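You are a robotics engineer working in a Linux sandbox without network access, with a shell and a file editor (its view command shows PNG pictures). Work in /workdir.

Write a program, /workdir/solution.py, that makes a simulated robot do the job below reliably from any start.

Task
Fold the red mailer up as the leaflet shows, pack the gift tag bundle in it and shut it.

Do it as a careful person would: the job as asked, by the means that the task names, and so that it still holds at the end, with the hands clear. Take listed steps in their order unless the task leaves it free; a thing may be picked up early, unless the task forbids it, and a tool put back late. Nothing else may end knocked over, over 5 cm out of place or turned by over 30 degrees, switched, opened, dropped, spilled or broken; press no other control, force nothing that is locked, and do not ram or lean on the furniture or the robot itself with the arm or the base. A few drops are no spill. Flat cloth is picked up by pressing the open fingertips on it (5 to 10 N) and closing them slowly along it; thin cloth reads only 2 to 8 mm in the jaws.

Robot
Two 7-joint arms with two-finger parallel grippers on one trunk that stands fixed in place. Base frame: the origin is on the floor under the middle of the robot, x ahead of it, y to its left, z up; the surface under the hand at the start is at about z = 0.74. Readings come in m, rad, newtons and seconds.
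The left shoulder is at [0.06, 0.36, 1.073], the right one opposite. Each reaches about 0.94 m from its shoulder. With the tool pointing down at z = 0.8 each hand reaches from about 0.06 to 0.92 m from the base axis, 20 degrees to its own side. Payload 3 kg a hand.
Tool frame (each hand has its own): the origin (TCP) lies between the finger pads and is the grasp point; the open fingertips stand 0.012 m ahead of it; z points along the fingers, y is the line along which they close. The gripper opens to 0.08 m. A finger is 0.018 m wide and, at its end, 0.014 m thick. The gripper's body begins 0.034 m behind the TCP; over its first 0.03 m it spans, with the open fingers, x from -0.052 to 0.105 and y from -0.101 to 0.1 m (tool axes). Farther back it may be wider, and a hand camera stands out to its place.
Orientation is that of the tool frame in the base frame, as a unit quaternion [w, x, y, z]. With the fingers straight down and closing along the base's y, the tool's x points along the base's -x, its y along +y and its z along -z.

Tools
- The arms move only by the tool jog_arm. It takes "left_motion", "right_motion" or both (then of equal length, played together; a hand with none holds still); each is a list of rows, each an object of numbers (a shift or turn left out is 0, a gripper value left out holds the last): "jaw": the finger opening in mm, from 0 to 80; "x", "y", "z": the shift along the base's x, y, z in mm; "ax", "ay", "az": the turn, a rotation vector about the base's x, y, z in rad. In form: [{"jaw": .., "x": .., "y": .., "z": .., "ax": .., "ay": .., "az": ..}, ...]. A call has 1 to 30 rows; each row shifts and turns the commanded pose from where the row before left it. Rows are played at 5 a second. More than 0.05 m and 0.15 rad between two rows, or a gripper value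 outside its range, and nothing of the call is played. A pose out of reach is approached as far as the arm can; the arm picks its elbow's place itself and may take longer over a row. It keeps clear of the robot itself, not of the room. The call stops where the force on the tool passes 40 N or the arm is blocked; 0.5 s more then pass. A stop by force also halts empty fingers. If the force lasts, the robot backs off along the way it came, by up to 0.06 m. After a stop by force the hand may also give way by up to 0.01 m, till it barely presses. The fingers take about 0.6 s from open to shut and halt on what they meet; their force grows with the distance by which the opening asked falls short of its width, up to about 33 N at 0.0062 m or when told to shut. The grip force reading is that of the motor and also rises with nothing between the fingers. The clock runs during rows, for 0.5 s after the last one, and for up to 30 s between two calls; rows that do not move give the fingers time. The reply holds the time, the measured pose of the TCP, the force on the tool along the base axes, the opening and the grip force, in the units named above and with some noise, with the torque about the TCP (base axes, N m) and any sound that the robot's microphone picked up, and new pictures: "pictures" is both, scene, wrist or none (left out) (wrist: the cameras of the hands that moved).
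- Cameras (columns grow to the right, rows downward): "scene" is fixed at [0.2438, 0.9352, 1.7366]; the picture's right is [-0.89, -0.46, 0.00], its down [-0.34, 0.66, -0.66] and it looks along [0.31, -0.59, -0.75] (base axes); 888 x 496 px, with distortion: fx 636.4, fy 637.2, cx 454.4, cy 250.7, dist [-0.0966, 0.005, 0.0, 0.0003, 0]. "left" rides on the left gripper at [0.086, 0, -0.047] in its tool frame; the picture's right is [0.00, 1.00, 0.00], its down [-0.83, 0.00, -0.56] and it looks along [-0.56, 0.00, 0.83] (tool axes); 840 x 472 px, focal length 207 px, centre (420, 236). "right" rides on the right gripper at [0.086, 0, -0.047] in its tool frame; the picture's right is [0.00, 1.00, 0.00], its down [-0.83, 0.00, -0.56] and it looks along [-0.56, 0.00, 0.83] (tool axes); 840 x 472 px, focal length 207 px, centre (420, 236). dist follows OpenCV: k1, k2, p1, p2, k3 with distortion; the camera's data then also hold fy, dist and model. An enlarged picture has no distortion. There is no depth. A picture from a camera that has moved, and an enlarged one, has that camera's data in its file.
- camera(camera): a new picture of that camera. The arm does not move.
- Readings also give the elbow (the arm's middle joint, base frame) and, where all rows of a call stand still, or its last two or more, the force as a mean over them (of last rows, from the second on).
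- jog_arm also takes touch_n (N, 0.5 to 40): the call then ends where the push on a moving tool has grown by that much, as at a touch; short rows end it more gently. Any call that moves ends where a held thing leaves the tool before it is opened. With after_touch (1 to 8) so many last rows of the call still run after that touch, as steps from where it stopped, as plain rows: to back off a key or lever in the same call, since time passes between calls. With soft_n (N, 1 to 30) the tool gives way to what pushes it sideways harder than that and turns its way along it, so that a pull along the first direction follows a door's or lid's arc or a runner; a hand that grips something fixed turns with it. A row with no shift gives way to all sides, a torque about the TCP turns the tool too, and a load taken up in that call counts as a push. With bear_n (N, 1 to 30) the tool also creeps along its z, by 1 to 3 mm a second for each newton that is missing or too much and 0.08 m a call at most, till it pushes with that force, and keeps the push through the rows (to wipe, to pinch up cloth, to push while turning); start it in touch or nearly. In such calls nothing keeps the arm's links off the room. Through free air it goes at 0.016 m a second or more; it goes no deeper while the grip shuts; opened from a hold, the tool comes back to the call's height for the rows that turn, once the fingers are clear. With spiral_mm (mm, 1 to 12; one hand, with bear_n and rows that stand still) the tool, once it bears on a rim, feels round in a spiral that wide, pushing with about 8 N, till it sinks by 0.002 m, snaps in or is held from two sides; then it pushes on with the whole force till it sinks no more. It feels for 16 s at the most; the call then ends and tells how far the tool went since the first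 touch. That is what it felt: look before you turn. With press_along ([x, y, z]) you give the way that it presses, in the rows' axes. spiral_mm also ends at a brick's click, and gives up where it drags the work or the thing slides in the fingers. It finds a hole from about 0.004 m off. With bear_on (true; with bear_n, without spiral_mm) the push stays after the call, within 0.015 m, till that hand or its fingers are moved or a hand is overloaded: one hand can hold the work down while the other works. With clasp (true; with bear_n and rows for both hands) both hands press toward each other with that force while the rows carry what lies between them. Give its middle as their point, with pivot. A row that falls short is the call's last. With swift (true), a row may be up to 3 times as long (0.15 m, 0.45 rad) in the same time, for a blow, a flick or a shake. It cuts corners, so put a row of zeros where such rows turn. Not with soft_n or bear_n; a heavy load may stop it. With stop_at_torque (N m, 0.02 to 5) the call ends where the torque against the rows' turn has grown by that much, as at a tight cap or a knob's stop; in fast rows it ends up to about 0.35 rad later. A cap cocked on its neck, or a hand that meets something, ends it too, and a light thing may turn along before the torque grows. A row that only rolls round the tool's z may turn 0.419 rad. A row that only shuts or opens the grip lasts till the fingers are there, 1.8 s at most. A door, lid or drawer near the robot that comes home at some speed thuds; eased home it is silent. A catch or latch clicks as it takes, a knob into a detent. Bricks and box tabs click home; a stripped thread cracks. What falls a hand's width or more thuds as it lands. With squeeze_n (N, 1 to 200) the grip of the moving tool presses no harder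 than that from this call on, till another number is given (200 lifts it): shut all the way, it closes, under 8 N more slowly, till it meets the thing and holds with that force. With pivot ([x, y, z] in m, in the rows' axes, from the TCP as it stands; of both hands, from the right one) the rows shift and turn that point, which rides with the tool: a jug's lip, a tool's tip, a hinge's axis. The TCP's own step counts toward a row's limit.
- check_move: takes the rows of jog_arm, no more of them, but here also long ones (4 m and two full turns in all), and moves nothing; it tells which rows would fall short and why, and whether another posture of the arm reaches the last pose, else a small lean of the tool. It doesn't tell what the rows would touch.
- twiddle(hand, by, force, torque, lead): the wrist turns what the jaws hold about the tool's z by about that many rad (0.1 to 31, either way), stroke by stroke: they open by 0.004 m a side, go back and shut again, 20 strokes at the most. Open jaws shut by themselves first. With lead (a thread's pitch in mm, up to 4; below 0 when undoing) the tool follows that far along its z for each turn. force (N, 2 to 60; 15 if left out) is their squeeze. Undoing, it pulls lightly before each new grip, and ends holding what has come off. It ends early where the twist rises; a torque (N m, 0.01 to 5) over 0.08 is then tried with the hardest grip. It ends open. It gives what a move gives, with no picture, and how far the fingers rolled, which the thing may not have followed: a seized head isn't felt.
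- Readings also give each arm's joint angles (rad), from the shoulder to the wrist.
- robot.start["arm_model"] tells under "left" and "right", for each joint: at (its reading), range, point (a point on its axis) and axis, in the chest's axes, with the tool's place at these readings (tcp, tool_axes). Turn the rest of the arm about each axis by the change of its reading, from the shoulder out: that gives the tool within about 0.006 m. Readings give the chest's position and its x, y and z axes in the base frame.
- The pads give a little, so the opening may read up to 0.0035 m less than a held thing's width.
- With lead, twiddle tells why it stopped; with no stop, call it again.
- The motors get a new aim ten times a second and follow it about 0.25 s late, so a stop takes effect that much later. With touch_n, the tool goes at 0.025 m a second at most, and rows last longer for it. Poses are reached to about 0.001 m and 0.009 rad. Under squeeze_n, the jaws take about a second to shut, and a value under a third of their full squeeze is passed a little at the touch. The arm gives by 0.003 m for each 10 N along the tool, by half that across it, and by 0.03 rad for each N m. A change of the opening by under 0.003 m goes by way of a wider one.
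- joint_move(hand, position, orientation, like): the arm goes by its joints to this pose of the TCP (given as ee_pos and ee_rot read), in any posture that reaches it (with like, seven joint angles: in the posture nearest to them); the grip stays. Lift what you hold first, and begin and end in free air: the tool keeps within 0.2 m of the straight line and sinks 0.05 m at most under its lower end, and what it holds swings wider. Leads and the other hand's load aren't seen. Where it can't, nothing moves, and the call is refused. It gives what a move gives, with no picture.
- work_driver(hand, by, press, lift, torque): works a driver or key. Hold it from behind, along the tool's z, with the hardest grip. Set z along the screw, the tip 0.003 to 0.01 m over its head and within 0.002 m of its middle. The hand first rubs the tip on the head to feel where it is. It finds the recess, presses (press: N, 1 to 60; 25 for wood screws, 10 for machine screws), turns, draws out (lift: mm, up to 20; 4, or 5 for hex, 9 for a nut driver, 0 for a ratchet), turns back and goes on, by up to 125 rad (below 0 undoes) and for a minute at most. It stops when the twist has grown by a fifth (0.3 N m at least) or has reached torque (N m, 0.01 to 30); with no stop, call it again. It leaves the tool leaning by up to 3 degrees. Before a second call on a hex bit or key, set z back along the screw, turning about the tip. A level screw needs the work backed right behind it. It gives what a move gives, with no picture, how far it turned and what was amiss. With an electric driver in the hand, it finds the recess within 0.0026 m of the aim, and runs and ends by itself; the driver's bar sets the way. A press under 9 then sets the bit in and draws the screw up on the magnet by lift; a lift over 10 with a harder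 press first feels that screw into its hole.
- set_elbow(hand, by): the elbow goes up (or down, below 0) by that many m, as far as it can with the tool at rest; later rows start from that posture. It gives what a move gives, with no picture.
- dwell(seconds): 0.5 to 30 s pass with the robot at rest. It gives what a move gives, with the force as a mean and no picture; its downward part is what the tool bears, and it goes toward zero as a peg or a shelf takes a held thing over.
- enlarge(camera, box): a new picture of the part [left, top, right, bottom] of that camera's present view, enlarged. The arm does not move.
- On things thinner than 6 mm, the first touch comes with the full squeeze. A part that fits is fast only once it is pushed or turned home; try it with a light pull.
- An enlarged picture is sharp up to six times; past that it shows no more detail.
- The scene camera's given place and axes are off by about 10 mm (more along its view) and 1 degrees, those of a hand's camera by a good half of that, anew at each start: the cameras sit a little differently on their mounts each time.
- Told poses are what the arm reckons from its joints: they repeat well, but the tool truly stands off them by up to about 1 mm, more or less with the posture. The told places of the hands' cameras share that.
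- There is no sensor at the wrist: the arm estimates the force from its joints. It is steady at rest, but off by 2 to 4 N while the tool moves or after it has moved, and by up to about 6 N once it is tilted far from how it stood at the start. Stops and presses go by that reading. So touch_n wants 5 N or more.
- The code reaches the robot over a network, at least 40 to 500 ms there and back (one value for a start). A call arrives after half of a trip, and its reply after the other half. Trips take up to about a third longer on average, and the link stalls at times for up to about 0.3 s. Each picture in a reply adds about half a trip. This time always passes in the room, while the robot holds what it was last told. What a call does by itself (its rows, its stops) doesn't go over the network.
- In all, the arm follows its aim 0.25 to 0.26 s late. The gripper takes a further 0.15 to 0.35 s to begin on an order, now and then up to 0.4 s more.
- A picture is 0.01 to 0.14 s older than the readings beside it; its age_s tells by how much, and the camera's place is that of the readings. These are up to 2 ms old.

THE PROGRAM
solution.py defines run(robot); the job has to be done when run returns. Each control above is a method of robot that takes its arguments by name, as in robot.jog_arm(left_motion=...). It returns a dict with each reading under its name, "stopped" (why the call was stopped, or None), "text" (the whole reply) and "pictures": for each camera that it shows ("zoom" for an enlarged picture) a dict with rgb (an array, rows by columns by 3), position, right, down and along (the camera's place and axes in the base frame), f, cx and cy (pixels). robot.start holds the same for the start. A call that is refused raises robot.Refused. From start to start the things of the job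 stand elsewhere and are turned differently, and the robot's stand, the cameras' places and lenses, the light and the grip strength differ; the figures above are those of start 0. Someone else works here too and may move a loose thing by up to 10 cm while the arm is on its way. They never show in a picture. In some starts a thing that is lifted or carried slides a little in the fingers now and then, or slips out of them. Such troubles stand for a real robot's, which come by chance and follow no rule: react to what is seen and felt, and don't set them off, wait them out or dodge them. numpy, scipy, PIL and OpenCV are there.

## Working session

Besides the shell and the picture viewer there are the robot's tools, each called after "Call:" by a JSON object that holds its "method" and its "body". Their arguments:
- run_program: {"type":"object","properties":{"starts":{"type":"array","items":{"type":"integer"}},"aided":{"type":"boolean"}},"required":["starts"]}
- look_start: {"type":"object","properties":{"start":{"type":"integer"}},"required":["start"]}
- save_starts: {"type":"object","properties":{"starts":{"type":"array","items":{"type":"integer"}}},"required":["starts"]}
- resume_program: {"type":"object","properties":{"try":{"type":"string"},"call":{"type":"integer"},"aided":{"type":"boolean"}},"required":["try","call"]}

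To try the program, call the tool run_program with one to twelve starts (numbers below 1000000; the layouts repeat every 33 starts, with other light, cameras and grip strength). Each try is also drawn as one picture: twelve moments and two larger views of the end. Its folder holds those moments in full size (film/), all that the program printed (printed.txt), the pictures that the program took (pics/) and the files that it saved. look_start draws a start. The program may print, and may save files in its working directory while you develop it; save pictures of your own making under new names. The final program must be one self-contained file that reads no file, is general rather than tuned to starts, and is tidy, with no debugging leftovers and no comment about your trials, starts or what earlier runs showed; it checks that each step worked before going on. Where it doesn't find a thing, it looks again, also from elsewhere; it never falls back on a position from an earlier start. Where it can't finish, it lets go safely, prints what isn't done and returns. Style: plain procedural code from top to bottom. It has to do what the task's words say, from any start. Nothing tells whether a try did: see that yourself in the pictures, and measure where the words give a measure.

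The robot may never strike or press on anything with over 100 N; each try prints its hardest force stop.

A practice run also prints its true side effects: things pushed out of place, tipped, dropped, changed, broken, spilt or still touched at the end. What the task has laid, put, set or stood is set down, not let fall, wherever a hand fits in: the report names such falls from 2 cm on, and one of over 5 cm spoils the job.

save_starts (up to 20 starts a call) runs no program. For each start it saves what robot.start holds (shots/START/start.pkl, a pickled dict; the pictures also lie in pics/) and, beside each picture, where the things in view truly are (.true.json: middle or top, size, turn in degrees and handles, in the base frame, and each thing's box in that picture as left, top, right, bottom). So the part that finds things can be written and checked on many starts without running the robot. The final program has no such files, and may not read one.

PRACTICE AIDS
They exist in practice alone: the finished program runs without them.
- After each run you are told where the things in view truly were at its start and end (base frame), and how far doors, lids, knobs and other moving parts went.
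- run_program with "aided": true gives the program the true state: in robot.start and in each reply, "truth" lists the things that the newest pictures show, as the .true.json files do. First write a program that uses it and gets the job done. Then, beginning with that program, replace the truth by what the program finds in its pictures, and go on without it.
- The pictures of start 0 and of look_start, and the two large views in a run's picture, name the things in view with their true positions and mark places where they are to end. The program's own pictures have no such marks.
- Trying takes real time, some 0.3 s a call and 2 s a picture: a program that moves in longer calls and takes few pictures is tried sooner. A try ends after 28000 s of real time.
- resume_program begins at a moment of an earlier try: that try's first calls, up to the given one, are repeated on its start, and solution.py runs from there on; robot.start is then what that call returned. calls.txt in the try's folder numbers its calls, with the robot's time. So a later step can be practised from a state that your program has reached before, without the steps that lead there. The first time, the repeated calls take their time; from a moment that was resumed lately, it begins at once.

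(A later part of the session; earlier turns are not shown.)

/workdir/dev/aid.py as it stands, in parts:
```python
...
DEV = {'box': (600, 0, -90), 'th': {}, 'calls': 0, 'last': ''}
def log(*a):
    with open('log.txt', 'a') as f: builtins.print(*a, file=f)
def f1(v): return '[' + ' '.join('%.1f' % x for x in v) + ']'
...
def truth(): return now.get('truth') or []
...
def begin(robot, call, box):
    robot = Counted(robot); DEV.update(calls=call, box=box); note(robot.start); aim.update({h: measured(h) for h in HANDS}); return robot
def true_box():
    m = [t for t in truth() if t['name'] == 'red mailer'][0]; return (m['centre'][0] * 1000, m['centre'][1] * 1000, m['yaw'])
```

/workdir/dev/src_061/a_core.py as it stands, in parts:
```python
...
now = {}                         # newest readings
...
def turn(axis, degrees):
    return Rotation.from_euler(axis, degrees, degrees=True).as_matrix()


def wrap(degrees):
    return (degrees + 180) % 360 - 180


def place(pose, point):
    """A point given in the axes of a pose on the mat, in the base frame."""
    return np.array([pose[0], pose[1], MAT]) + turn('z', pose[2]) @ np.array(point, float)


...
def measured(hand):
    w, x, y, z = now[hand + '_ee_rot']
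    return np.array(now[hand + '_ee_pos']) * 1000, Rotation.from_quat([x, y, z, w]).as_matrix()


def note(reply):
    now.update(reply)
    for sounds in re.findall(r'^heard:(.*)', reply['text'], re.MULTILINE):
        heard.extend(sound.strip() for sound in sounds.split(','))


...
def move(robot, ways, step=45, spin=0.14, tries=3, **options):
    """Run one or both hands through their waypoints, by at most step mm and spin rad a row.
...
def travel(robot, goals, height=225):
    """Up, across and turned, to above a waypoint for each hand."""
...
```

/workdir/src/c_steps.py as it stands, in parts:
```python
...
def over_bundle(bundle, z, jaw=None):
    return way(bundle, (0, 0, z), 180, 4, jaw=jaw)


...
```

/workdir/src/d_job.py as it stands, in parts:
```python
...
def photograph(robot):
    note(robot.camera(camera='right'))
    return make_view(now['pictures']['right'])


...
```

```bash
cd /workdir; cat src/c_steps.py
```

```text
# ---------------------------------------------------------------- shifting the mailer

def apart(pose, other):
    """How far the mailer's rim has to go from one pose to another."""
    return np.hypot(pose[0] - other[0], pose[1] - other[1]) + 2.8 * abs(wrap(pose[2] - other[2]))


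def cage(pose, corner, leans, gap, heights=(0, 0)):
    """Waypoints that put the shut fingertips in opposite corners between an ear and a side wall."""
    ways = {}
    for hand, side, lean, height in zip(HANDS, (1, -1), leans, heights):
        sole = np.array([(x, y) for x in (0, 0 if lean else 18) for y in (-13.5, 13.5)]) @ turn('z', pose[2])[:2, :2]
        outward = side * np.array(corner)
        point = outward * (np.array([133.5, 51.5]) + gap - (outward * sole).min(0))
        ways[hand] = way(pose, (*point, height), 180 - pose[2], lean, HEEL, 0)
    return ways


def cage_in_reach(pose, corner, leans):
    tips = [point[0][:2] for point in cage(pose, corner, leans, 6).values()]
    across = (tips[0][1] - tips[1][1]) / np.linalg.norm(tips[0] - tips[1])
    return across > 0.26 and all(315 < np.linalg.norm(tip - SHOULDER[hand]) < REACH + 3.2 * lean and (not lean or tip[0] > 650)
                                 for hand, tip, lean in zip(HANDS, tips, leans))


def plan_stroke(box, goal, edge):
    """The corners, leans and course of the stroke that brings the blank nearest to a goal."""
    need = wrap(goal[2] - box[2])
    middle = (np.clip(610, edge + 110, edge + 155), goal[1])
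    courses = [[box, (*middle, box[2] + twist / 2), (*middle, box[2] + twist), (*goal[:2], box[2] + twist)][:3 + (twist == need)]
               for twist in (need, 0.75 * need, 0.5 * need, 0.25 * need, 0)]
    if abs(need) < 12:
        courses.append([box, (*goal[:2], box[2] + need)])
    strokes = []
    for course, corner, leans in itertools.product(courses, itertools.product((1, -1), repeat=2), ((0, 0), (24, 0), (0, 24))):
        poses = [box] + [pose for start, end in zip(course, course[1:]) for pose in np.linspace(start, end, int(apart(start, end) // 30) + 2)[1:]]
        poses = list(itertools.takewhile(lambda pose: cage_in_reach(pose, corner, leans), poses))
        if len(poses) > 1:
            left = 0.7 * apart(poses[-1], (*middle, goal[2])) + apart(poses[-1], goal) + 5 * abs(wrap(poses[-1][2] - goal[2]))
            strokes.append((left + max(leans) + len(poses), corner, leans, poses))
    if not strokes:
        raise Unfinished('the blank lies out of reach')
    return min(strokes, key=lambda stroke: stroke[0])[1:]


def slide_blank(robot, corner, leans, poses, edge):
    """Slide the flat blank through poses, caged between two fingertips that skim the mat."""
    box = poses[0]

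    def go(pose, gap, *levels, step):
        stations = [cage(pose, corner, leans, gap, level * np.ones(2)) for level in levels]
        move(robot, {hand: [station[hand] for station in stations] for hand in HANDS}, step=step)
        return np.array([(measured(hand)[0] + measured(hand)[1] @ HEEL)[2] - MAT for hand in HANDS])
    start = cage(box, corner, leans, 12)
    travel(robot, start, 150)
    go(box, 12, 30, 6, step=45)
    floor = go(box, 12, -1.5, step=1.2)
    if max(floor) > 1.5:
        raise Blocked
    floor = np.where([start[hand][0][0] < edge + 15 for hand in HANDS], 0.1, floor)
    level = floor + 1.5
    for pose, gap in [(box, gap) for gap in (12, 9, 5)] + [(pose, 1.5) for pose in poses]:
        height = go(pose, gap, level, step=6) - floor
        level = level + 0.7 - height + 0.3 * (height < 0.15)
    go(poses[-1], 6, 6, step=6)


def pinch_front_wall(robot, hand, box, u, az, lean=0):
    height = 37 if lean else 44          # upright fingers stay above a packed bundle

    def at(z, jaw, v=-54):
        return way(box, (u, v, z), az, lean, TCP, jaw)
    travel(robot, {hand: at(0, 50, -75)})
    move(robot, {hand: [at(120, 50, -70), at(90, 50, -62), at(height, 50, -60), at(height, 25), at(height, 12)]}, step=25)
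    move(robot, {hand: [at(height, 0)]})
    if now[hand + '_grip_force'] < 10 or not 0.0007 < now[hand + '_width'] < 0.004:
        raise Blocked


def release_front_wall(robot, hand):
    """Open an upright pinch; a wall that clings to a pad resists a dip, and is stripped off by a deeper one."""
    move(robot, {hand: [shifted(hand, 0, 20)] + [shifted(hand, 0, 30)] * 2 + [shifted(hand, [0, 0, -6])] * 2})
    for _ in range(3):
        if now[hand + '_wrist_force'][2] < 8:
            break
        move(robot, {hand: [shifted(hand, [0, 0, -4], jaw) for jaw in (30, 8, 8, 8, 30, 30, 30)]})


def carry(robot, box, goal, edge):
    """Slide the mailer to a goal by its front wall, turning it where it has room."""
    twist = wrap(goal[2] - box[2])
    room = min(max(edge + 135, goal[0]), 680), min(goal[1], 180)
    course = [box, (*room, box[2] + 0.1 * twist), (*room, box[2] + 0.85 * twist)] if abs(twist) > 20 else [box]
    course.append((*goal[:2], box[2] + twist))
    poses = [pose for start, end in zip(course, course[1:]) for pose in np.linspace(start, end, int(apart(start, end) // 50) + 2)[1:]]
    pinch_front_wall(robot, 'right', box, -33, 0)
    move(robot, {'right': [way(pose, (-33, -54, 45), 0, spot=TCP) for pose in poses] + [way(poses[-1], (-33, -54, 44), 0, spot=TCP)]}, step=20)
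    release_front_wall(robot, 'right')


# ---------------------------------------------------------------- folding

def press(robot, hand, box, point, az, lean, depth):
    """Set the open fingertips on the mailer's floor and push on."""
    def at(z):
        return way(box, (*point, z), az, lean, HEEL, 80)
    travel(robot, {hand: at(0)}, 150)
    move(robot, {hand: [at(40), at(10)]})
    move(robot, {hand: [at(4), at(1), bear_down(hand, depth, at(1))]}, step=3)


def raise_front_wall(robot, box):
    """The wall overhangs the table: hook it from below and bend it well past upright."""
    def at(v, z, lean=18):
        return way(box, (30, v, z), -90, lean, NOSE, 0)

    def on(angle, radius=38):
        return at(-53.5 - radius * np.cos(np.radians(angle)), 0.8 + radius * np.sin(np.radians(angle)), 18 + max(0, angle - 60) / 15)
    press(robot, 'left', box, (-25, 20), 90, 24, 7)
    travel(robot, {'right': at(-118, 0)}, 100)
    move(robot, {'right': [at(-118, -24), at(-106, -24)]}, step=25)
    move(robot, {'right': [at(-101, -24), at(-96, -8), at(-91, 8), at(-86, 19), *map(on, (55, 70, 90, 115, 140))]}, step=6)
    move(robot, {'right': [on(150), on(156)] + [on(162)] * 15}, step=3)
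    move(robot, {'right': [on(140), on(120), on(100, 39), on(80, 41), at(-85, 45), at(-110, 70)]}, step=12)


def raise_back_wall(robot, box):
    """The lid overhangs the table: plough under it, climb down to the wall and bend that."""
    def at(v, z, lean):
        return way(box, (-42, v, z), 90 - 10 * np.clip((v - 100) / 130, 0, 1), lean, NOSE, 0)

    def on(angle, radius, lean, hinge=53.5):
        return at(hinge + radius * np.cos(np.radians(angle)), 0.8 + radius * np.sin(np.radians(angle)), lean)

    def fence(v, z, lean=24):
        return way(box, (0, v, z), -90, lean, HEEL)
    press(robot, 'right', box, (0, -19), -90, 29, 10)
    travel(robot, {'left': at(272, 0, 45)}, 100)
    move(robot, {'left': [at(272, 20, 45), at(272, -8, 45), at(258, -8, 45)]}, step=25)
    move(robot, {'left': [at(250, -8, 45), at(246, 4, 45), at(244, 25, 45)]}, step=4)
    move(robot, {'left': [*(on(angle, 191 - angle / 12, 45) for angle in range(15, 76, 10)), on(90, 184, 47),
                          on(88, 115, 47), at(78, 100, 32), at(88, 46, 32),
                          on(65, 47, 39), on(80, 47, 38), on(100, 46, 37), on(122, 45, 36), on(138, 44, 33)]}, step=12)
    move(robot, {'right': [shifted('right', [0, 0, 5]), fence(-25, 15, 29), fence(-46, 44, 26), fence(-52, 60), fence(-102, 60)]}, step=12)
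    move(robot, {'right': [fence(-102, 8), fence(-82, 6)]}, step=20)
    move(robot, {'left': [on(150, 44, 26, 51)] + [on(158, 44, 26, 51)] * 20}, step=3)
    move(robot, {'left': [on(140, 44, 30, 51), on(120, 45, 33, 51), on(100, 45, 36, 51), on(80, 46, 38, 51),
                          at(95, 48, 38), at(140, 60, 38)]}, step=12)
    move(robot, {'right': [fence(-110, 12)]})


def mirrored(box, side, point, az, lean, spot=TIP, jaw=None):
    """Waypoint for the mailer's right side (1) or, mirrored, for its left side (-1)."""
    return way(box, (side * point[0], *point[1:]), az if side > 0 else 180 - az, lean, (spot[0], side * spot[1], spot[2]), jaw)


def hands_for(side):
    """The hand that works on a side of the mailer, and the one that holds."""
    return ('right', 'left') if side > 0 else ('left', 'right')


def fold_ears(robot, box, side):
    """Push the front and the back ear of a side in over the floor, well past square."""
    hand, holder = hands_for(side)

    def front(u, v):
        return mirrored(box, side, (u, v, 30), 0, 30, (-9, -40, 12), 80)

    def back(u, v, az, lean=25, z=26):
        return mirrored(box, side, (u, v, z), az, lean, (0, 47, 12), 80)
    pinch_front_wall(robot, holder, box, -59 * side, 90 + 90 * side, 33)
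    travel(robot, {hand: front(112, -95)})
    move(robot, {hand: [front(112, -95)]})
    move(robot, {hand: [front(112, -62), front(108, -42), front(95, -30), front(80, -22), front(64, -25), front(54, -33), front(50, -41)]}, step=10)
    move(robot, {hand: [front(54, -30), front(66, -20), front(95, -20), front(140, -20),
                        back(165, 30, -40, 22), back(165, 92, -45, 30), back(120, 92, -45, 30)]}, step=30)
    move(robot, {hand: [back(122, 70, -45, 28), back(121, 50, -58), back(112, 30, -76), back(97, 20, -80), back(80, 18, -80, 24),
                        back(63, 24, -78, 22), back(57, 29, -78, 22)]}, step=10)
    move(robot, {hand: [back(63, 22, -78, 22), back(80, 17, -78, 23), back(110, 13, -78, 23), back(150, 0, -60, 23), back(160, 0, -60, 23, 70)]}, step=20)
    let_go(robot, holder)


def rock_mailer(robot, box, side):
    """Tip the mailer over a side crease and back, which leaves that side flap standing off the mat."""
    holder = hands_for(side)[1]
    grip, crease = aim[holder], place(box, (85.85 * side, 0, 0.8))

    def rocked(angle):
        rot = turn('z', box[2]) @ turn('y', side * angle) @ turn('z', -box[2])
        return crease + rot @ (grip[0] - crease) - [0, 0, angle / 12], rot @ grip[1], None
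    move(robot, {holder: [rocked(angle) for angle in (7, 15, 25, 35, 45, 55, 62, 62, 62, 62, 45, 30, 15, 2)]}, step=20)
    move(robot, {holder: [(*grip, 12)] * 5})
    move(robot, {holder: [(*grip, 0)] * 2})


def right_back_wall(robot, box, side):
    """Draw the lid forward: a back wall that leans away lifts its ear into the side wall's fold."""
    hand = hands_for(side)[0]

    def at(v, z):
        return mirrored(box, side, (55, v, z), 0, 40, jaw=80)
    travel(robot, {hand: at(108, 225)})
    move(robot, {hand: [at(108, 172)]})
    move(robot, {hand: [at(-5, 172)] * 4 + [at(65, 172), at(65, 230)]}, step=12)


def roll_side_wall(robot, box, side, curled):
    """Swing the side flap up, then over the ears and down inside; a curled flap needs a tighter arc."""
    hand = hands_for(side)[0]

    def at(u, z, az=0, lean=30, jaw=0):
        return mirrored(box, side, (u, -12, z), az, lean, (0, jaw / 2 + 7, 12), jaw)
    if curled:
        rise = [at(140, 18), at(118, 24), at(104, 38), at(97, 52, -15, 30, 20), at(92, 64, -25, 30, 46), at(81, 70, -35, 28, 46)]
    else:
        rise = [at(178, 20), at(168, 38), at(154, 56), at(137, 71), at(118, 79, -15, 30, 20), at(97, 80, -25, 30, 46), at(81, 77, -35, 28, 46)]
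    travel(robot, {hand: at(260, 18)}, 120)
    move(robot, {hand: [at(225, 18), at(195, 18)]}, step=30)
    move(robot, {hand: rise + [at(66, 70, -55, 22, 46), at(55, 61, -75, 14, 46), *(at(u, z, -90, 5, 46) for u, z in ((50, 54), (48, 42), (48, 34)))]}, step=8)
    for jaw, z in ((35, 32), (35, 24), (32, 17), (27, 12), (20, 13), (13, 14), (0, 15)):
        move(robot, {hand: [mirrored(box, side, (min(83.6, 88 - jaw / 2), -12, z), -90, 0, jaw=jaw)] * 2}, step=4)
    if now[hand + '_width'] < 0.0045:
        raise Blocked


def lock_side_wall(robot, box, side):
    """Press the ridge down with the palm, the wall between the pads, until both tabs click."""
    hand = hands_for(side)[0]

    def astride(z, jaw):
        return mirrored(box, side, (83.6, -12, z), -90, 0, jaw=jaw)
    for depth in (3, 6, 9, 12) + (3, 6, 9, 12, 15, 18) * 2:
        if depth == 3:
            move(robot, {hand: [astride(15, 0)] * 2 + [astride(15, 9)] * 3}, squeeze_n=200)
        move(robot, {hand: [(*bear_down(hand, depth, astride(8, 9))[:2], 9)] * 2}, step=4, squeeze_n=200)
        if heard.count('click') < 2:
            move(robot, {hand: [shifted(hand, 0, 0)] * 2}, squeeze_n=8)
        if heard.count('click') >= 2:
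            break
    move(robot, {hand: [astride(8, 60)] * 4 + [astride(100, 60)]}, squeeze_n=200)


def close_side(robot, box, side, standing, first):
    holder = hands_for(side)[1]
    pinch_front_wall(robot, holder, box, -59 * side, 90 + 90 * side, 33)
    if standing < 15:
        rock_mailer(robot, box, side)
        box = (*place(box, (2 * side, 0, 0))[:2], box[2])
    move(robot, {holder: [bear_down(holder, 3)]}, step=4)
    if first:
        right_back_wall(robot, box, side)
    roll_side_wall(robot, box, side, standing > 35)
    move(robot, {holder: [bear_down(holder, -3)]})
    lock_side_wall(robot, box, side)
    let_go(robot, holder)


def fold_wing(robot, box, side):
    """Swing a lid wing round with one fingertip, then squeeze it flat so that it stays square."""
    hand, holder = hands_for(side)

    def at(u, v, z=102, jaw=80):
        return mirrored(box, side, (u, v, z), 0, 62, (0, jaw / 2, 12), jaw)

    def on(angle):
        return at(80 + 29 * np.cos(np.radians(angle)), 57 - 29 * np.sin(np.radians(angle)))
    pinch_front_wall(robot, holder, box, -33 * side, 90 + 90 * side)
    travel(robot, {hand: at(165, 88, 170)})
    move(robot, {hand: [at(165, 88), at(110, 88)]}, step=25)
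    move(robot, {hand: [on(angle) for angle in range(0, 141, 20)]}, step=7)
    for jaw, v in ((58, 44), (36, 48), (18, 53), (0, 60)):
        move(robot, {hand: [shifted(hand, 0, jaw)] * 3})
        move(robot, {hand: [at(55, v, jaw=jaw)]})
    move(robot, {hand: [at(55, 60, jaw=0)] * 5})
    doubled = 0.003 < now[hand + '_width'] < 0.009
    move(robot, {hand: [at(55, 44, jaw=30)] * 2 + [at(60, 20, jaw=70)] * 2})
    move(robot, {hand: [at(80, 2), at(115, 0), at(165, 0)]}, step=14)
    release_front_wall(robot, holder)
    if not doubled:
        raise Blocked


def shut_lid(robot, box):
    """Lower the lid, bend the tuck flap over the front wall, lift it in behind that and press."""
    def front(v, z, lean=30):
        return way(box, (0, v, z), -90, lean, NOSE, 80)

    def back(v, z, lean, spot=NOSE):
        return way(box, (0, v, z), 90, lean, spot, 80)

    def on(angle):
        return back(53.5 - 37 * np.cos(np.radians(angle)), 51.6 + 37 * np.sin(np.radians(angle)), 26 + angle / 4.5)

    def hinge(lean, depth):
        return bear_down('left', depth, back(49, 52, lean, (6, 0, 12)))
    travel(robot, {'left': back(110, 0, 47), 'right': front(-135, 0, 40)})
    move(robot, {'left': [back(110, 88, 47), back(90, 88, 47), back(75, 88, 47)],
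                 'right': [front(-135, 42, 40), front(-70, 42, 40), front(-56, 42, 40)]}, step=20)
    move(robot, {'left': [on(angle) for angle in (95, 80, 65, 50, 38)]}, step=5)
    move(robot, {'right': [front(-135, 42, 40), front(-135, 80)]})
    move(robot, {'left': [on(angle) for angle in (25, 12, 8)]}, step=4)
    move(robot, {'right': [front(-78, 90), front(-78, 58)]}, step=20)
    move(robot, {'left': [shifted('left', [0, 0, 12]), hinge(38, -12), hinge(38, 0)]}, step=10)
    move(robot, {'left': [hinge(38, 7)]}, step=3)
    move(robot, {'right': [front(-78, 48), front(-76, 38), front(-71, 31), front(-63, 30), front(-58, 40), front(-56, 51), front(-54, 62),
                           front(-51, 72), front(-47, 79)]}, step=4)
    move(robot, {'right': [front(-44, 77), front(-44, 77), front(-46, 66)]}, step=3)
    move(robot, {'left': [hinge(30, 10), hinge(21, 10)]}, step=3, spin=0.07)
    move(robot, {'right': [front(-48, 61), front(-56, 62), front(-66, 64)]}, step=4)
    move(robot, {'left': [hinge(21, 0), hinge(24, -10), back(90, 110, 30)], 'right': [front(-66, 70), front(-66, 85), front(-66, 105)]}, step=15)
    press_lid(robot, box)


def press_lid(robot, box):
    def at(z):
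        return way(box, (0, -42, z), -90, 20, HEEL, 80)
    travel(robot, {'right': at(0)}, 110)
    move(robot, {'right': [at(90), at(56)]}, step=5)
    move(robot, {'right': [at(50)] + [at(47)] * 10 + [at(60)]}, step=3)


# ---------------------------------------------------------------- the bundle

def draw_bundle_in(robot, bundle):
    """Draw a far bundle toward the shoulder with the fingertips on its top."""
    inward = SHOULDER['right'] - bundle[:2]
    pose = (*bundle[:2], np.degrees(np.arctan2(inward[1], inward[0])))

    def at(along, z):
        return way(pose, (along, 0, z), 0, 33, HEEL, 0)
    travel(robot, {'right': at(5, 0)}, 90)
    move(robot, {'right': [at(5, 32)]}, step=20)
    move(robot, {'right': [at(5, 21), at(6, 18)]}, step=3)
    move(robot, {'right': [at(np.linalg.norm(inward) - REACH + 50, 19)]}, step=6)


def draw_bundle_off(robot, box, u, v):
    """Draw the bundle off the right side wall, inward or outward, with a fingertip on its top; one on edge falls flat."""
    def at(u, z):
        return way(box, (u, min(v, 3), z), -90, 4, (0, 47, 12), 80)
    start, goal = (max(u + 4, 122), max(u + 50, 205)) if u > 86 else (min(u, 58), 8)
    park(robot, 'right')
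    pinch_front_wall(robot, 'left', box, -59, 180, 33)
    travel(robot, {'right': at(start, 0)}, 120)
    move(robot, {'right': [at(start, 80)]}, step=25)
    with contextlib.suppress(Blocked):
        move(robot, {'right': [at(start, 18)]}, step=3, touch_n=6)
    top = aim['right'][0][2] - at(start, 0)[0][2]
    move(robot, {'right': [at(start, top - 3), at(goal, top - 3)]}, step=4)
    let_go(robot, 'left')


def over_bundle(bundle, z, jaw=None):
    return way(bundle, (0, 0, z), 180, 4, jaw=jaw)


def set_bundle_down(robot, floor):
    """Lower the bundle, if it is still in the fingers, until it rests on something."""
    if now['right_width'] > 0.015:
        with contextlib.suppress(Blocked):
            move(robot, {'right': [shifted('right', [0, 0, MAT + floor + 21 - aim['right'][0][2]])]}, step=4, touch_n=12)
    move(robot, {'right': [shifted('right', 0, 66)] * 3}, squeeze_n=200)


def move_bundle(robot, bundle, edge, route, floor):
    """Take the bundle across its width, carry it along a route of (pose, height) and set it down."""
    travel(robot, {'right': over_bundle(bundle, 0, 80)}, 120)
    seen = find_bundle(photograph(robot), edge, bundle, 40)
    if seen is None:
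        raise Blocked
    seen[2] = bundle[2] + wrap(2 * (seen[2] - bundle[2])) / 2
    move(robot, {'right': [over_bundle(seen, 34)]}, step=25)
    move(robot, {'right': [over_bundle(seen, 9)]}, step=5, touch_n=12)
    move(robot, {'right': [over_bundle(seen, 9, 55)] * 2 + [over_bundle(seen, 9, 0)] * 2}, squeeze_n=20)
    try:
        for pose, height in route:
            if not 0.044 < now['right_width'] < 0.053:
                raise Blocked
            travel(robot, {'right': over_bundle(pose, 0)}, height)
        if now['right_width'] < 0.015:
            raise Blocked
        move(robot, {'right': [over_bundle(pose, floor + 20)]}, step=20)
    finally:
        set_bundle_down(robot, floor)
    move(robot, {'right': [over_bundle(pose, 110)]})
    travel(robot, {'right': over_bundle(route[0][0], 0)}, 120)
```

```bash
cd /workdir; cat src/d_job.py; cat dev/x7.py; cat dev/x8.py; cat dev/build.py
```

```text
# ---------------------------------------------------------------- looking

def photograph(robot):
    note(robot.camera(camera='right'))
    return make_view(now['pictures']['right'])


def look(robot, target, height, az):
    """Picture of the mat round a target, with the right hand's camera standing toward az of it."""
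    spot = np.array(target[:2]) + (0.38 * height - 86) * turn('z', az)[:2, 0] - SHOULDER['right']
    spot = SHOULDER['right'] + spot * min(1, 710 / np.linalg.norm(spot))
    travel(robot, {'right': way((*spot, 0), (0, 0, height - 47), az, spot=TCP, jaw=80)})
    return photograph(robot)


def survey(robot):
    """Find the blank and the table's edge, and true up the camera on the blank from several sides."""
    for target in ((660, 0), (700, 150), (600, -100)):
        views = [look(robot, target, 420, 180)]
        pose = search_mailer(views[0], {}, np.array(target), range(-180, 180, 6))
        views += [look(robot, pose, 300, -90), look(robot, (target[0] - 100, pose[1]), 400, 0), look(robot, pose, 275, -60)]
        mount[:] = 0
        pose, _, share = fit_mailer(views, pose, {}, calibrate=True)
        edge = find_table_edge(views[2])
        if share > 0.8 and edge:
            return dict(pose=pose, folds={}, fixed={}), edge
    raise Unfinished('the blank or the edge of the table was not found; nothing is done')


def observe(robot, mailer, *outcomes, from_behind=False):
    """Measure the mailer's pose and folds; outcomes are the folds that the last step may have left."""
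    pose = mailer['pose']
    leans = [{'back': 86, 'lid': lid} for lid in (-17, -7, 3)] if 'flap' in mailer['fixed'] else [{}]      # of a lid that stands open
    for height, aside in ((300, 0), (300, 0), (420, 40), (300, -40), (420, -60), (300, 20)):
        views = [look(robot, pose, height, -110 + wrap(2 * (pose[2] + 110)) / 2 + aside)]
        if from_behind:
            views.append(look(robot, place(pose, (-15, 25, 0)), 275, pose[2] + 130))
        fits = []
        for outcome, lean in itertools.product((*outcomes, {}), leans):
            folds = {**mailer['folds'], **lean, **outcome, **mailer['fixed']}
            rough = search_mailer(views[0], folds, np.array(pose[:2]), pose[2] + np.arange(-120, 121, 6))
            fit = fit_mailer(views, rough, folds, [name for name in folds if name not in mailer['fixed']])
            fits.append((sum(mismatch(view, *fit[:2]) for view in views), *fit))
        _, found, folds, share = min(fits, key=lambda fit: fit[0])
        if share > 0.6 and apart(found, pose) < 90:
            mailer.update(pose=found, folds=folds)
            return park(robot, 'right')
        if share > 0.4:
            pose = found
    raise Unfinished('the mailer could not be made out')


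def locate_bundle(robot, edge, about):
    """Look for the bundle where it should be, then over the whole mat."""
    for target, height, az, radius in ((about, 300, 180, 170), ((edge + 260, -100), 420, 180, 330), ((edge + 220, -200), 420, -90, 330),
                                       ((edge + 220, 150), 420, -90, 350)):
        bundle = find_bundle(look(robot, target, height, az), edge, target, radius)
        if bundle is not None:
            return bundle
    raise Unfinished('the gift tag bundle was not found')


def fetch_bundle(robot, edge, bundle, route, floor):
    """Move the bundle, or first draw it into reach; returns where it lies then and whether it was set down as planned."""
    if np.linalg.norm(bundle[:2] - SHOULDER['right']) > REACH:
        attempt(robot, draw_bundle_in, bundle)
        return locate_bundle(robot, edge, bundle), False
    laid = attempt(robot, move_bundle, bundle, edge, route, floor)
    return locate_bundle(robot, edge, route[-1][0] if laid else bundle), laid


# ---------------------------------------------------------------- the job

def station(name, edge):
    """Where the mailer has to lie for a step, so that both arms have room and reach."""
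    return {'front': (edge + 59, 335 - edge / 2, -90), 'back': (edge + 100, np.interp(edge, (350, 450, 550), (295, 145, 80)), 24),
            'sides': (np.clip(640, edge + 130, edge + 252), 15, -90), 'lid': (edge + 165, 15, 0)}[name]


def lies_at(mailer, goal, along_x=8, along_y=22, twist=5):
    pose = mailer['pose']
    return abs(pose[0] - goal[0]) < along_x and abs(pose[1] - goal[1]) < along_y and abs(wrap(pose[2] - goal[2])) < twist


def fold(mailer, name):
    return mailer['folds'].get(name, 0)


def carry_to(robot, mailer, goal, edge, *limits):
    for _ in until(lambda: lies_at(mailer, goal, *limits), 3, 'the mailer could not be shifted'):
        if attempt(robot, carry, mailer['pose'], goal, edge):
            mailer['pose'] = goal
        observe(robot, mailer)


def clear_bundle(robot, mailer, edge):
    """Set the bundle aside if it lies where the blank has to turn; returns where it is."""
    corners = np.vstack(panel_corners(mailer['pose'], {}))
    aside = np.array([edge + 60, min(-245, corners[corners[:, 0] < edge + 150, 1].min(initial=0) - 60), 0])
    bundle = locate_bundle(robot, edge, (edge + 280, mailer['pose'][1] - 230))
    for _ in until(lambda: bundle[0] < aside[0] + 30 and bundle[1] < aside[1] + 20, 5, 'the bundle could not be moved out of the way'):
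        bundle, _ = fetch_bundle(robot, edge, bundle, [(aside, 45)], 0)
    return bundle


def fold_up(robot, mailer, edge):
    """Leaflet steps 2 to 5: front and back wall, the four ears, each side wall up and rolled in."""
    goal = station('front', edge)
    for _ in until(lambda: fold(mailer, 'front') > 65, 3, 'the front wall is not up'):
        for _ in until(lambda: lies_at(mailer, goal) or fold(mailer, 'front') > 10, 7, 'the blank could not be slid to the edge'):
            stroke = plan_stroke(mailer['pose'], goal, edge)
            if attempt(robot, slide_blank, *stroke, edge):
                mailer['pose'] = stroke[2][-1]
            observe(robot, mailer)
        attempt(robot, raise_front_wall, mailer['pose'])
        observe(robot, mailer, {'front': 80}, {'front': 40})
    for _ in until(lambda: fold(mailer, 'back') > 68, 3, 'the back wall is not up'):
        carry_to(robot, mailer, station('back', edge), edge)
        attempt(robot, raise_back_wall, mailer['pose'])
        observe(robot, mailer, {'back': 80, 'lid': 0, 'flap': 0}, {'back': 40, 'lid': 0, 'flap': 0})
    mailer['fixed']['flap'] = 3
    goal = station('sides', edge)
    for side in (1, -1):
        front, back = ('front ear', side), ('back ear', side)
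        for _ in until(lambda: min(fold(mailer, front), fold(mailer, back)) > 45, 3, 'the ears are not folded in'):
            carry_to(robot, mailer, goal, edge, 18, 25, 8)
            attempt(robot, fold_ears, mailer['pose'], side)
            observe(robot, mailer, {front: 70, back: 70}, {front: 70}, {back: 70})
    for side in (-1, 1):
        wall = [(name, side) for name in ('outer', 'ridge', 'inner')]
        heard.clear()
        for _ in until(lambda: wall[0] in mailer['fixed'], 3, 'a side wall is not locked'):
            carry_to(robot, mailer, goal, edge, 18, 25, 8)
            attempt(robot, close_side, mailer['pose'], side, fold(mailer, wall[0]), side < 0)
            if heard.count('click') >= 2:
                mailer['fixed'].update(dict.fromkeys([*wall, ('front ear', side), ('back ear', side), 'front'], 90))
            observe(robot, mailer, *(dict.fromkeys(wall, angle) for angle in (90, 45)), {wall[0]: 25})


def pack(robot, mailer, edge, bundle):
    """Lay the bundle on the mailer's floor, coming in over the right side wall."""
    def offset():
        return (bundle[:2] - mailer['pose'][:2]) @ turn('z', mailer['pose'][2])[:2, :2]

    def inside():
        room = np.array([58, 49.5]) - abs(turn('z', bundle[2] - mailer['pose'][2])[:2, :2]) @ (40.5, 24.5)
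        return all(abs(offset()) < room)
    bundle = locate_bundle(robot, edge, bundle)
    for _ in range(8):
        box, (u, v) = mailer['pose'], offset()
        if 22 < u < 170 and abs(v) < 90:        # no room for a finger between the bundle and the wall
            attempt(robot, draw_bundle_off, box, u, v)
            bundle, laid = locate_bundle(robot, edge, bundle), False
        else:
            beside, middle = ((*place(box, point)[:2], box[2] + 90) for point in ((240, -30, 0), (0, 3, 0)))
            bundle, laid = fetch_bundle(robot, edge, bundle, [(beside, 45 if u > 170 else 90), (middle, 90)], 1.6)
        observe(robot, mailer)
        if laid and inside():
            break
    if not inside():
        raise Unfinished('the gift tag bundle is not in the mailer')


def shut(robot, mailer, edge):
    """Leaflet steps 6 and 7: the wings, then the lid with its tuck flap."""
    for side in (1, -1):
        wing = ('wing', side)
        for _ in until(lambda: wing in mailer['fixed'], 3, 'a wing of the lid is not folded'):
            carry_to(robot, mailer, station('sides', edge), edge, 18, 35, 8)
            if attempt(robot, fold_wing, mailer['pose'], side):
                mailer['fixed'][wing] = 97
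            observe(robot, mailer, {wing: 60})
    for _ in until(lambda: fold(mailer, 'lid') > 85 and fold(mailer, 'flap') > 65, 4, 'the lid is not shut'):
        carry_to(robot, mailer, station('lid', edge), edge, 30, 40, 12)
        attempt(robot, shut_lid, mailer['pose'])
        mailer['fixed'].pop('flap', None)
        observe(robot, mailer, *({'back': 90, 'lid': lid, 'flap': flap} for lid, flap in ((90, 90), (85, 40), (72, 95), (50, 60), (25, 25))),
                from_behind=True)


def run(robot):
    note(robot.start)
    aim.update({hand: measured(hand) for hand in HANDS})
    left = ['folding', 'packing', 'shutting']
    try:
        park(robot, 'left')
        mailer, edge = survey(robot)
        bundle = clear_bundle(robot, mailer, edge)
        observe(robot, mailer)
        fold_up(robot, mailer, edge)
        left.pop(0)
        pack(robot, mailer, edge, bundle)
        left.pop(0)
        shut(robot, mailer, edge)
        print('The mailer is folded, packed and shut.')
    except (Unfinished, Blocked, robot.Refused) as fault:
        back_out(robot)
        print(f"Not done: {', '.join(left)} ({str(fault) or 'an arm was blocked'}).")
def tb():
    t = [t for t in truth() if t['name'] == 'gift tag bundle']; m = [t for t in truth() if t['name'] == 'red mailer']
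    if not t or not m: return log('* truth missing', len(t), len(m))
    b = true_box(); log('* TRUE bundle uvz', f1(turn('z', b[2]).T @ (np.array(t[0]['centre']) * 1000 - place(b, (0, 0, 0)))), 'yaw %.0f tilt %.0f' % (wrap(2 * (t[0]['yaw'] - b[2] - 90)) / 2, t[0].get('tilt', -1)), 'box', f1(b))
_locate = locate_bundle
def locate_bundle(*a):
    try: return _locate(*a)
    finally: tb()
def drop(robot, mailer, edge, u, speed=40):
    b = locate_bundle(robot, edge, mailer['pose']); box = mailer['pose']
    travel(robot, {'right': over_bundle(b, 0, 80)}, 120)
    move(robot, {'right': [over_bundle(b, 34)]}, step=25); move(robot, {'right': [over_bundle(b, 10)]}, step=5, touch_n=12)
    move(robot, {'right': [over_bundle(b, 10, 55)] * 2 + [over_bundle(b, 10, 0)] * 2}, squeeze_n=20)
    P = lambda u: (*place(box, (u, -30 + 33 * (240 - u) / 240, 0))[:2], box[2] + 90)
    travel(robot, {'right': over_bundle(P(u), 0)}, 90)
    move(robot, {'right': [shifted('right', 0, 70)] * 3}, squeeze_n=200); log('* DROPPED at', u); park(robot, 'right')
def run(robot):
    box = (640, 23, -90); robot = begin(robot, 249, box); edge = 400.6; mount[:] = 5.89, -2.77, -1.75, 0.078, 0.016, -1.156
    fixed = dict.fromkeys([(n, s) for n in ('outer', 'ridge', 'inner', 'front ear', 'back ear') for s in (1, -1)] + ['front'], 90); fixed['flap'] = 3
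    mailer = dict(pose=box, folds={'back': 85, 'lid': 5, 'flap': 0, **fixed}, fixed=fixed); DEV['edge'] = edge
    try:
        pack(robot, mailer, edge, np.array([edge + 60, -245, 0.])); log('* PACKED')
        for u in DROPS:
            drop(robot, mailer, edge, u); observe(robot, mailer)
            pack(robot, mailer, edge, np.array(mailer['pose'])); log('* PACKED')
    except Unfinished as e: print(e)
DROPS = (76, 104, 60, 82, 50)
def run(robot):
    robot = begin(robot, 92, (598, 107, 25))
    def J(tag): log('*', tag, *(f0(measured(h)[0]) + str(np.round(now[h + '_joint angles'], 2).tolist()) + f0(np.array(now[h + '_elbow']) * 1000) for h in HANDS), now['stopped'])
    J('start'); log(robot.start.get('arm_model', {}).get('left'))
    try:
        park(robot, *HANDS)
    except Blocked:
        J('blocked'); log(now['text']); log({h: aim[h][0] for h in HANDS})
    J('end')
"""build.py [final] [from=RUN:CALL] [stop=step] [block=1] [x=file]"""
import sys, glob, runpy, os
os.chdir('/workdir'); a = dict(x.split('=') if '=' in x else (x, 1) for x in sys.argv[1:])
s = ''.join(open(f).read() for f in sorted(glob.glob('src/*.py')))
if 'final' not in a:
    st, call = None, 0
    if 'from' in a:
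        r, call = a['from'].split(':'); st = open('runs/%s/state_%s.pkl' % (r, call), 'rb').read()
    s += open('dev/aid.py').read() + 'STATE = %r\nFROM = %s\nSTOP_AFTER = %r\nSTOP_ON_BLOCK = %r\n' % (st, call, a.get('stop'), 'block' in a)
    if 'x' in a: s += open('dev/' + a['x']).read()
open('solution.py', 'w').write(s); assert runpy.run_path('solution.py')['run']
```

```bash
cd /workdir; cat dev/aid.py; ls runs/067_start101; sed -n 238,310p runs/067_start101/calls.txt | cut -c1-260; cat runs/067_start101/printed.txt
```

```text
# ---------------------------------------------------------------- development aids
import builtins, sys, pickle, traceback
np.set_printoptions(precision=1, suppress=True, linewidth=200)
DEV = {'box': (600, 0, -90), 'th': {}, 'calls': 0, 'last': ''}
def log(*a):
    with open('log.txt', 'a') as f: builtins.print(*a, file=f)
def f1(v): return '[' + ' '.join('%.1f' % x for x in v) + ']'
def f0(v): return '[' + ' '.join('%.0f' % x for x in v) + ']'
def short(n): return ''.join(w[0] if w not in ('wing', 'wall') else w[:2] for w in n.split()[2:])
def truth(): return now.get('truth') or []
def angles(): return ' '.join(sorted('%s=%.0f' % (short(t['name']), t['now']) for t in truth() if 'now' in t and 'mailer' in t['name'] and abs(t['now']) > 0.9))
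def say(tag):
    box = DEV['box']; B = turn('z', box[2]); c = place(box, (0, 0, 0))
    m = [t for t in truth() if t['name'] == 'red mailer']
    mm = (f0(B.T @ (np.array(m[0]['centre']) * 1000 - c)) + ' y%.0f t%.0f' % (wrap(m[0]['yaw'] - box[2]), m[0]['tilt'])) if m else ''
    hs = ''
    for h in HANDS:
        p, R = measured(h); q = B.T @ (p + R @ np.array(TIP, float) - c)
        if q[2] < 200: hs += ' %s%s f%s' % (h[0].upper(), f1(q), f0(B.T @ np.array(now[h + '_wrist_force']))) + (' w%.1f' % (1000 * now[h + '_width']) if now[h + '_grip_force'] > 4 else '')
    log('%s #%d t=%.0f%s | %s %s' % (tag, DEV['calls'], now['t'], hs, angles(), mm))
class Counted:
    def __init__(s, robot): s._r = robot
    def __getattr__(s, n):
        f = getattr(s._r, n)
        if n not in ('jog_arm', 'camera', 'enlarge', 'dwell', 'check_move', 'joint_move', 'set_elbow'): return f
        def g(**k):
            DEV['calls'] += 1; r = f(**k); now.update(r)
            fr = sys._getframe(1)
            while fr.f_code.co_name in ('move', 'photograph', 'go'): fr = fr.f_back
            name = fr.f_code.co_name
            if n == 'jog_arm' and (r['stopped'] or name not in ('travel', 'let_go')): say('  %s:%d' % (name, fr.f_lineno - fr.f_code.co_firstlineno))
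            with open('joints.txt', 'a') as fj: builtins.print(DEV['calls'], n, name, *(np.round(now[h + '_joint angles'], 2).tolist() for h in HANDS), file=fj)
            if r['stopped']: log('* STOPPED', r['stopped'][:90], *('[' + ' '.join('%.2f' % x for x in now[h + '_joint angles']) + ']' for h in HANDS))
            for l in sorted(set(r['text'].split('\n'))):
                if l.startswith('heard') or 'short' in l: log('*  >', l[:200])
            return r
        return g
_observe, _attempt, _survey, _find, _fit, _run = observe, attempt, survey, find_bundle, fit_mailer, run
def fit_mailer(views, *a, **k):
    r = _fit(views, *a, **k); DEV['share'][r[0]] = r[2]; DEV['seen'] = truth(); return r
DEV['share'] = {}
def report(mailer, tag):
    DEV['box'] = p = mailer['pose']; m = [t for t in DEV['seen'] if t['name'] == 'red mailer']
    err = f1([*(turn('z', p[2]).T @ (np.array(m[0]['centre']) * 1000 - place(p, (0, 0, 0))))[:2], wrap(m[0]['yaw'] - p[2])]) if m else ''
    fo = ' '.join('%s=%.0f' % (n if isinstance(n, str) else ''.join(w[0] for w in n[0].split()) + '+-'[n[1] < 0], a) for n, a in mailer['folds'].items() if n not in mailer['fixed'])
    log('* %s #%d t=%.0f %s sh%.2f err%s %s | %s' % (tag, DEV['calls'], now['t'], f1(p), DEV['share'].get(p, 0), err, fo, angles()))
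    DEV['mailer'] = mailer
    pickle.dump(dict(mailer=mailer, edge=DEV.get('edge'), mount=mount.copy(), bundle=DEV.get('bundle')), open('state_%d.pkl' % DEV['calls'], 'wb'))
def observe(robot, mailer, *o, **k):
    _observe(robot, mailer, *o, **k); report(mailer, 'seen')
def survey(robot):
    mailer, DEV['edge'] = _survey(robot); report(mailer, 'survey edge %.1f mount %s' % (DEV['edge'], f1(mount))); return mailer, DEV['edge']
def find_bundle(*a):
    b = _find(*a); t = [t for t in truth() if t['name'] == 'gift tag bundle']
    if b is not None: DEV['bundle'] = b
    log('* bundle #%d' % DEV['calls'], None if b is None else f1(b), ('true ' + f0([*np.array(t[0]['centre']) * 1000, wrap(2 * t[0]['yaw']) / 2])) if t else ''); return b
def attempt(robot, step, *d):
    ok = _attempt(robot, step, *d)
    if not ok: log('* BLOCKED', step.__name__)
    if step.__name__ == STOP_AFTER or (not ok and STOP_ON_BLOCK): DEV['halt'] = True
    return ok
_until = until
def until(*a):
    for _ in _until(*a):
        if DEV.get('halt'): raise Unfinished('dev halt')
        yield
def run(robot):
    robot = Counted(robot)
    if not STATE: return _run(robot)
    DEV['calls'] = FROM; note(robot.start); aim.update({h: measured(h) for h in HANDS})
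    st = pickle.loads(STATE); mount[:] = st['mount']; mailer, edge = st['mailer'], st['edge']; DEV.update(box=mailer['pose'], edge=edge, bundle=st['bundle'])
    try:
        if ('outer', 1) not in mailer['fixed']: fold_up(robot, mailer, edge)
        if ('wing', 1) not in mailer['fixed']: pack(robot, mailer, edge, st['bundle'])
        shut(robot, mailer, edge); print('done')
    except (Unfinished, Blocked) as e: print('not done', e)
def begin(robot, call, box):
    robot = Counted(robot); DEV.update(calls=call, box=box); note(robot.start); aim.update({h: measured(h) for h in HANDS}); return robot
def true_box():
    m = [t for t in truth() if t['name'] == 'red mailer'][0]; return (m['centre'][0] * 1000, m['centre'][1] * 1000, m['yaw'])
calls.txt
film
film.png
pics
printed.txt
solution.py
238 546.0 s camera
239 550.9 s jog_arm
240 553.0 s jog_arm
241 553.1 s camera
242 555.8 s jog_arm
243 556.0 s camera
244 558.1 s jog_arm
245 559.8 s jog_arm
246 562.9 s jog_arm
247 564.1 s jog_arm
248 566.0 s jog_arm
249 567.5 s jog_arm
250 568.4 s jog_arm
251 571.5 s jog_arm
252 573.4 s jog_arm
253 575.2 s jog_arm
254 576.9 s jog_arm
255 578.4 s jog_arm
256 580.2 s jog_arm
257 581.6 s jog_arm
258 584.1 s jog_arm
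259 586.8 s jog_arm
260 586.9 s camera
261 591.4 s jog_arm
262 591.6 s camera
263 594.6 s jog_arm
264 596.0 s joint_move
265 597.9 s jog_arm
266 598.1 s camera
267 600.3 s jog_arm
268 602.0 s jog_arm
269 604.8 s jog_arm
270 606.0 s jog_arm
271 608.1 s jog_arm
272 609.4 s jog_arm
273 612.2 s jog_arm
274 613.2 s jog_arm
275 615.0 s jog_arm
276 616.9 s jog_arm
277 618.6 s jog_arm
278 620.1 s jog_arm
279 621.8 s jog_arm
280 623.2 s jog_arm
281 625.7 s jog_arm
282 627.6 s jog_arm
283 627.8 s camera
284 630.3 s jog_arm
285 630.6 s camera
286 634.4 s jog_arm
287 634.6 s camera
288 637.8 s jog_arm
289 640.2 s jog_arm
290 640.4 s camera
291 642.4 s jog_arm
292 644.1 s jog_arm
293 647.1 s jog_arm
294 648.6 s jog_arm
295 650.4 s jog_arm
296 652.3 s jog_arm
297 653.6 s jog_arm
298 654.9 s jog_arm
299 656.4 s jog_arm
300 657.6 s jog_arm
301 659.5 s jog_arm
302 661.5 s jog_arm
303 663.5 s jog_arm
304 665.9 s jog_arm
305 666.1 s camera
306 669.9 s jog_arm
307 670.1 s camera
308 673.3 s jog_arm
309 676.4 s jog_arm
310 679.6 s jog_arm
The mailer is folded, packed and shut.
```

```bash
cd /workdir; cat > dev/x9.py <<'EOF'
def tb(tag=''):
    t = [t for t in truth() if t['name'] == 'gift tag bundle']; m = [t for t in truth() if t['name'] == 'red mailer']
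    if not t: return log('* truth missing', len(t), len(m))
    b = DEV['box']; p, R = measured('right')
    log('*', tag, 'TRUE bundle uvz', f1(turn('z', b[2]).T @ (np.array(t[0]['centre']) * 1000 - place(b, (0, 0, 0)))), 'yaw %.0f tilt %.0f' % (wrap(2 * (t[0]['yaw'] - b[2] - 90)) / 2, t[0].get('tilt', -1)), 'in tool', f1(R.T @ (np.array(t[0]['centre']) * 1000 - p)), 'w %.1f' % (1000 * now['right_width']), 'box', f1(true_box()) if m else None)
def run(robot):
    robot = begin(robot, 272, (640, 15, -90)); log(now['text'])
    note(robot.camera(camera='scene')); box = DEV['box'] = true_box(); photograph(robot); tb('start')
    middle = (*place(box, (0, 3, 0))[:2], box[2] + 90)
    try:
        travel(robot, {'right': over_bundle(middle, 0)}, 90); log(now['text']); photograph(robot); tb('over')
        move(robot, {'right': [over_bundle(middle, 21.6)]}, step=20)
    except Blocked:
        log('blocked')
    log(now['text']); photograph(robot); tb('down'); note(robot.camera(camera='scene'))
EOF
python dev/build.py x=x9.py
```

```text
(no output)
```

Call:
{"method": "resume_program", "body": {"try": "067_start101", "call": 272, "aided": true}}

```text
start 101: the program ran to its end; ended at 616 s after 8 calls; force stops 2, the hardest at 40 N; side effects: tag bundle is still touched; tag bundle was dropped, not set down; gift tag bundle was let fall 6 cm into its place; picture: runs/069_start101/film.png
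truly, at the start (base frame, m): red mailer middle [0.529, 0.229, 0.741], turned 25.0 degrees; gift tag bundle middle [0.725, 0.016, 0.751], turned -122.0 degrees; red mailer inside top [0.528, 0.232, 0.742], turned 25.0 degrees; red mailer back wall middle [0.496, 0.3, 0.741], turned to -0.0 degrees (shut 90.0, open 0.0); red mailer left back ear middle [0.4, 0.253, 0.741], turned to 0.0 degrees (shut 90.0, open 0.0); red mailer lid middle [0.463, 0.37, 0.741], turned to -0.0 degrees (shut 90.0, open 0.0); red mailer left lid wing middle [0.375, 0.331, 0.741], turned to 0.0 degrees (shut 90.0, open 0.0); red mailer left outer wall middle [0.429, 0.182, 0.741], turned to -0.0 degrees (shut 90.0, open 0.0); red mailer tuck flap middle [0.432, 0.437, 0.741], turned to 0.0 degrees (shut 90.0, open 0.0); red mailer left wall top middle [0.404, 0.17, 0.741], turned to -0.0 degrees (shut 90.0, open 0.0); red mailer right lid wing middle [0.549, 0.412, 0.741], turned to 0.0 degrees (shut 90.0, open 0.0); red mailer right back ear middle [0.593, 0.344, 0.741], turned to 0.0 degrees (shut 90.0, open 0.0); red mailer left inner wall middle [0.38, 0.159, 0.741], turned to -0.0 degrees (shut 90.0, open 0.0); red mailer front wall middle [0.562, 0.158, 0.741], turned to 0.0 degrees (shut 90.0, open 0.0); red mailer left front ear middle [0.465, 0.114, 0.741], turned to -0.0 degrees (shut 90.0, open 0.0); red mailer right outer wall middle [0.63, 0.276, 0.741], turned to -0.0 degrees (shut 90.0, open 0.0)
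truly, at the end (base frame, m): red mailer middle [0.639, 0.018, 0.741], turned -91.0 degrees; gift tag bundle middle [0.637, 0.014, 0.753], turned 179.0 degrees; red mailer inside top [0.643, 0.018, 0.742], turned -91.0 degrees; red mailer front wall middle [0.585, 0.019, 0.766], turned to 90.2 degrees (shut 90.0, open 0.0); red mailer back wall middle [0.694, 0.018, 0.766], turned to 85.8 degrees (shut 90.0, open 0.0); red mailer right inner wall middle [0.638, -0.063, 0.767], turned to 92.3 degrees (shut 90.0, open 0.0); red mailer left inner wall middle [0.64, 0.099, 0.766], turned to 89.7 degrees (shut 90.0, open 0.0); red mailer right wall top middle [0.638, -0.066, 0.791], turned to 88.2 degrees (shut 90.0, open 0.0); red mailer left wall top middle [0.64, 0.102, 0.791], turned to 89.4 degrees (shut 90.0, open 0.0); red mailer right outer wall middle [0.638, -0.068, 0.766], turned to 89.5 degrees (shut 90.0, open 0.0); red mailer left outer wall middle [0.64, 0.104, 0.766], turned to 89.4 degrees (shut 90.0, open 0.0); red mailer right back ear middle [0.67, -0.066, 0.766], turned to 89.4 degrees (shut 90.0, open 0.0); red mailer right front ear middle [0.608, -0.065, 0.764], turned to 89.5 degrees (shut 90.0, open 0.0); red mailer left back ear middle [0.672, 0.101, 0.766], turned to 89.4 degrees (shut 90.0, open 0.0); red mailer left front ear middle [0.61, 0.102, 0.764], turned to 89.5 degrees (shut 90.0, open 0.0); red mailer lid middle [0.701, 0.017, 0.843], turned to -1.4 degrees (shut 90.0, open 0.0)
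truly, parts that move: red mailer back wall turns from 90 (shut) to 0 (open) degrees: -0 at the start, -0.1 to 153.3 on the way, 85.8 at the end; red mailer left back ear turns from 90 (shut) to 0 (open) degrees: 0 at the start, -28.7 to 152.6 on the way, 89.4 at the end; red mailer lid turns from 90 (shut) to 0 (open) degrees: -0 at the start, -34.2 to 7.7 on the way, -1.4 at the end; red mailer left lid wing turns from 90 (shut) to 0 (open) degrees: 0 at the start, 0 to 0.2 on the way, -0 at the end; red mailer left outer wall turns from 90 (shut) to 0 (open) degrees: -0 at the start, -0 to 90.5 on the way, 89.4 at the end; red mailer tuck flap turns from 90 (shut) to 0 (open) degrees: 0 at the start, -0.7 to 1.2 on the way, 0.6 at the end; red mailer left wall top turns from 90 (shut) to 0 (open) degrees: -0 at the start, -0 to 101.5 on the way, 89.4 at the end; red mailer right lid wing turns from 90 (shut) to 0 (open) degrees: 0 at the start, -1.4 to 0.2 on the way, -1.3 at the end
```

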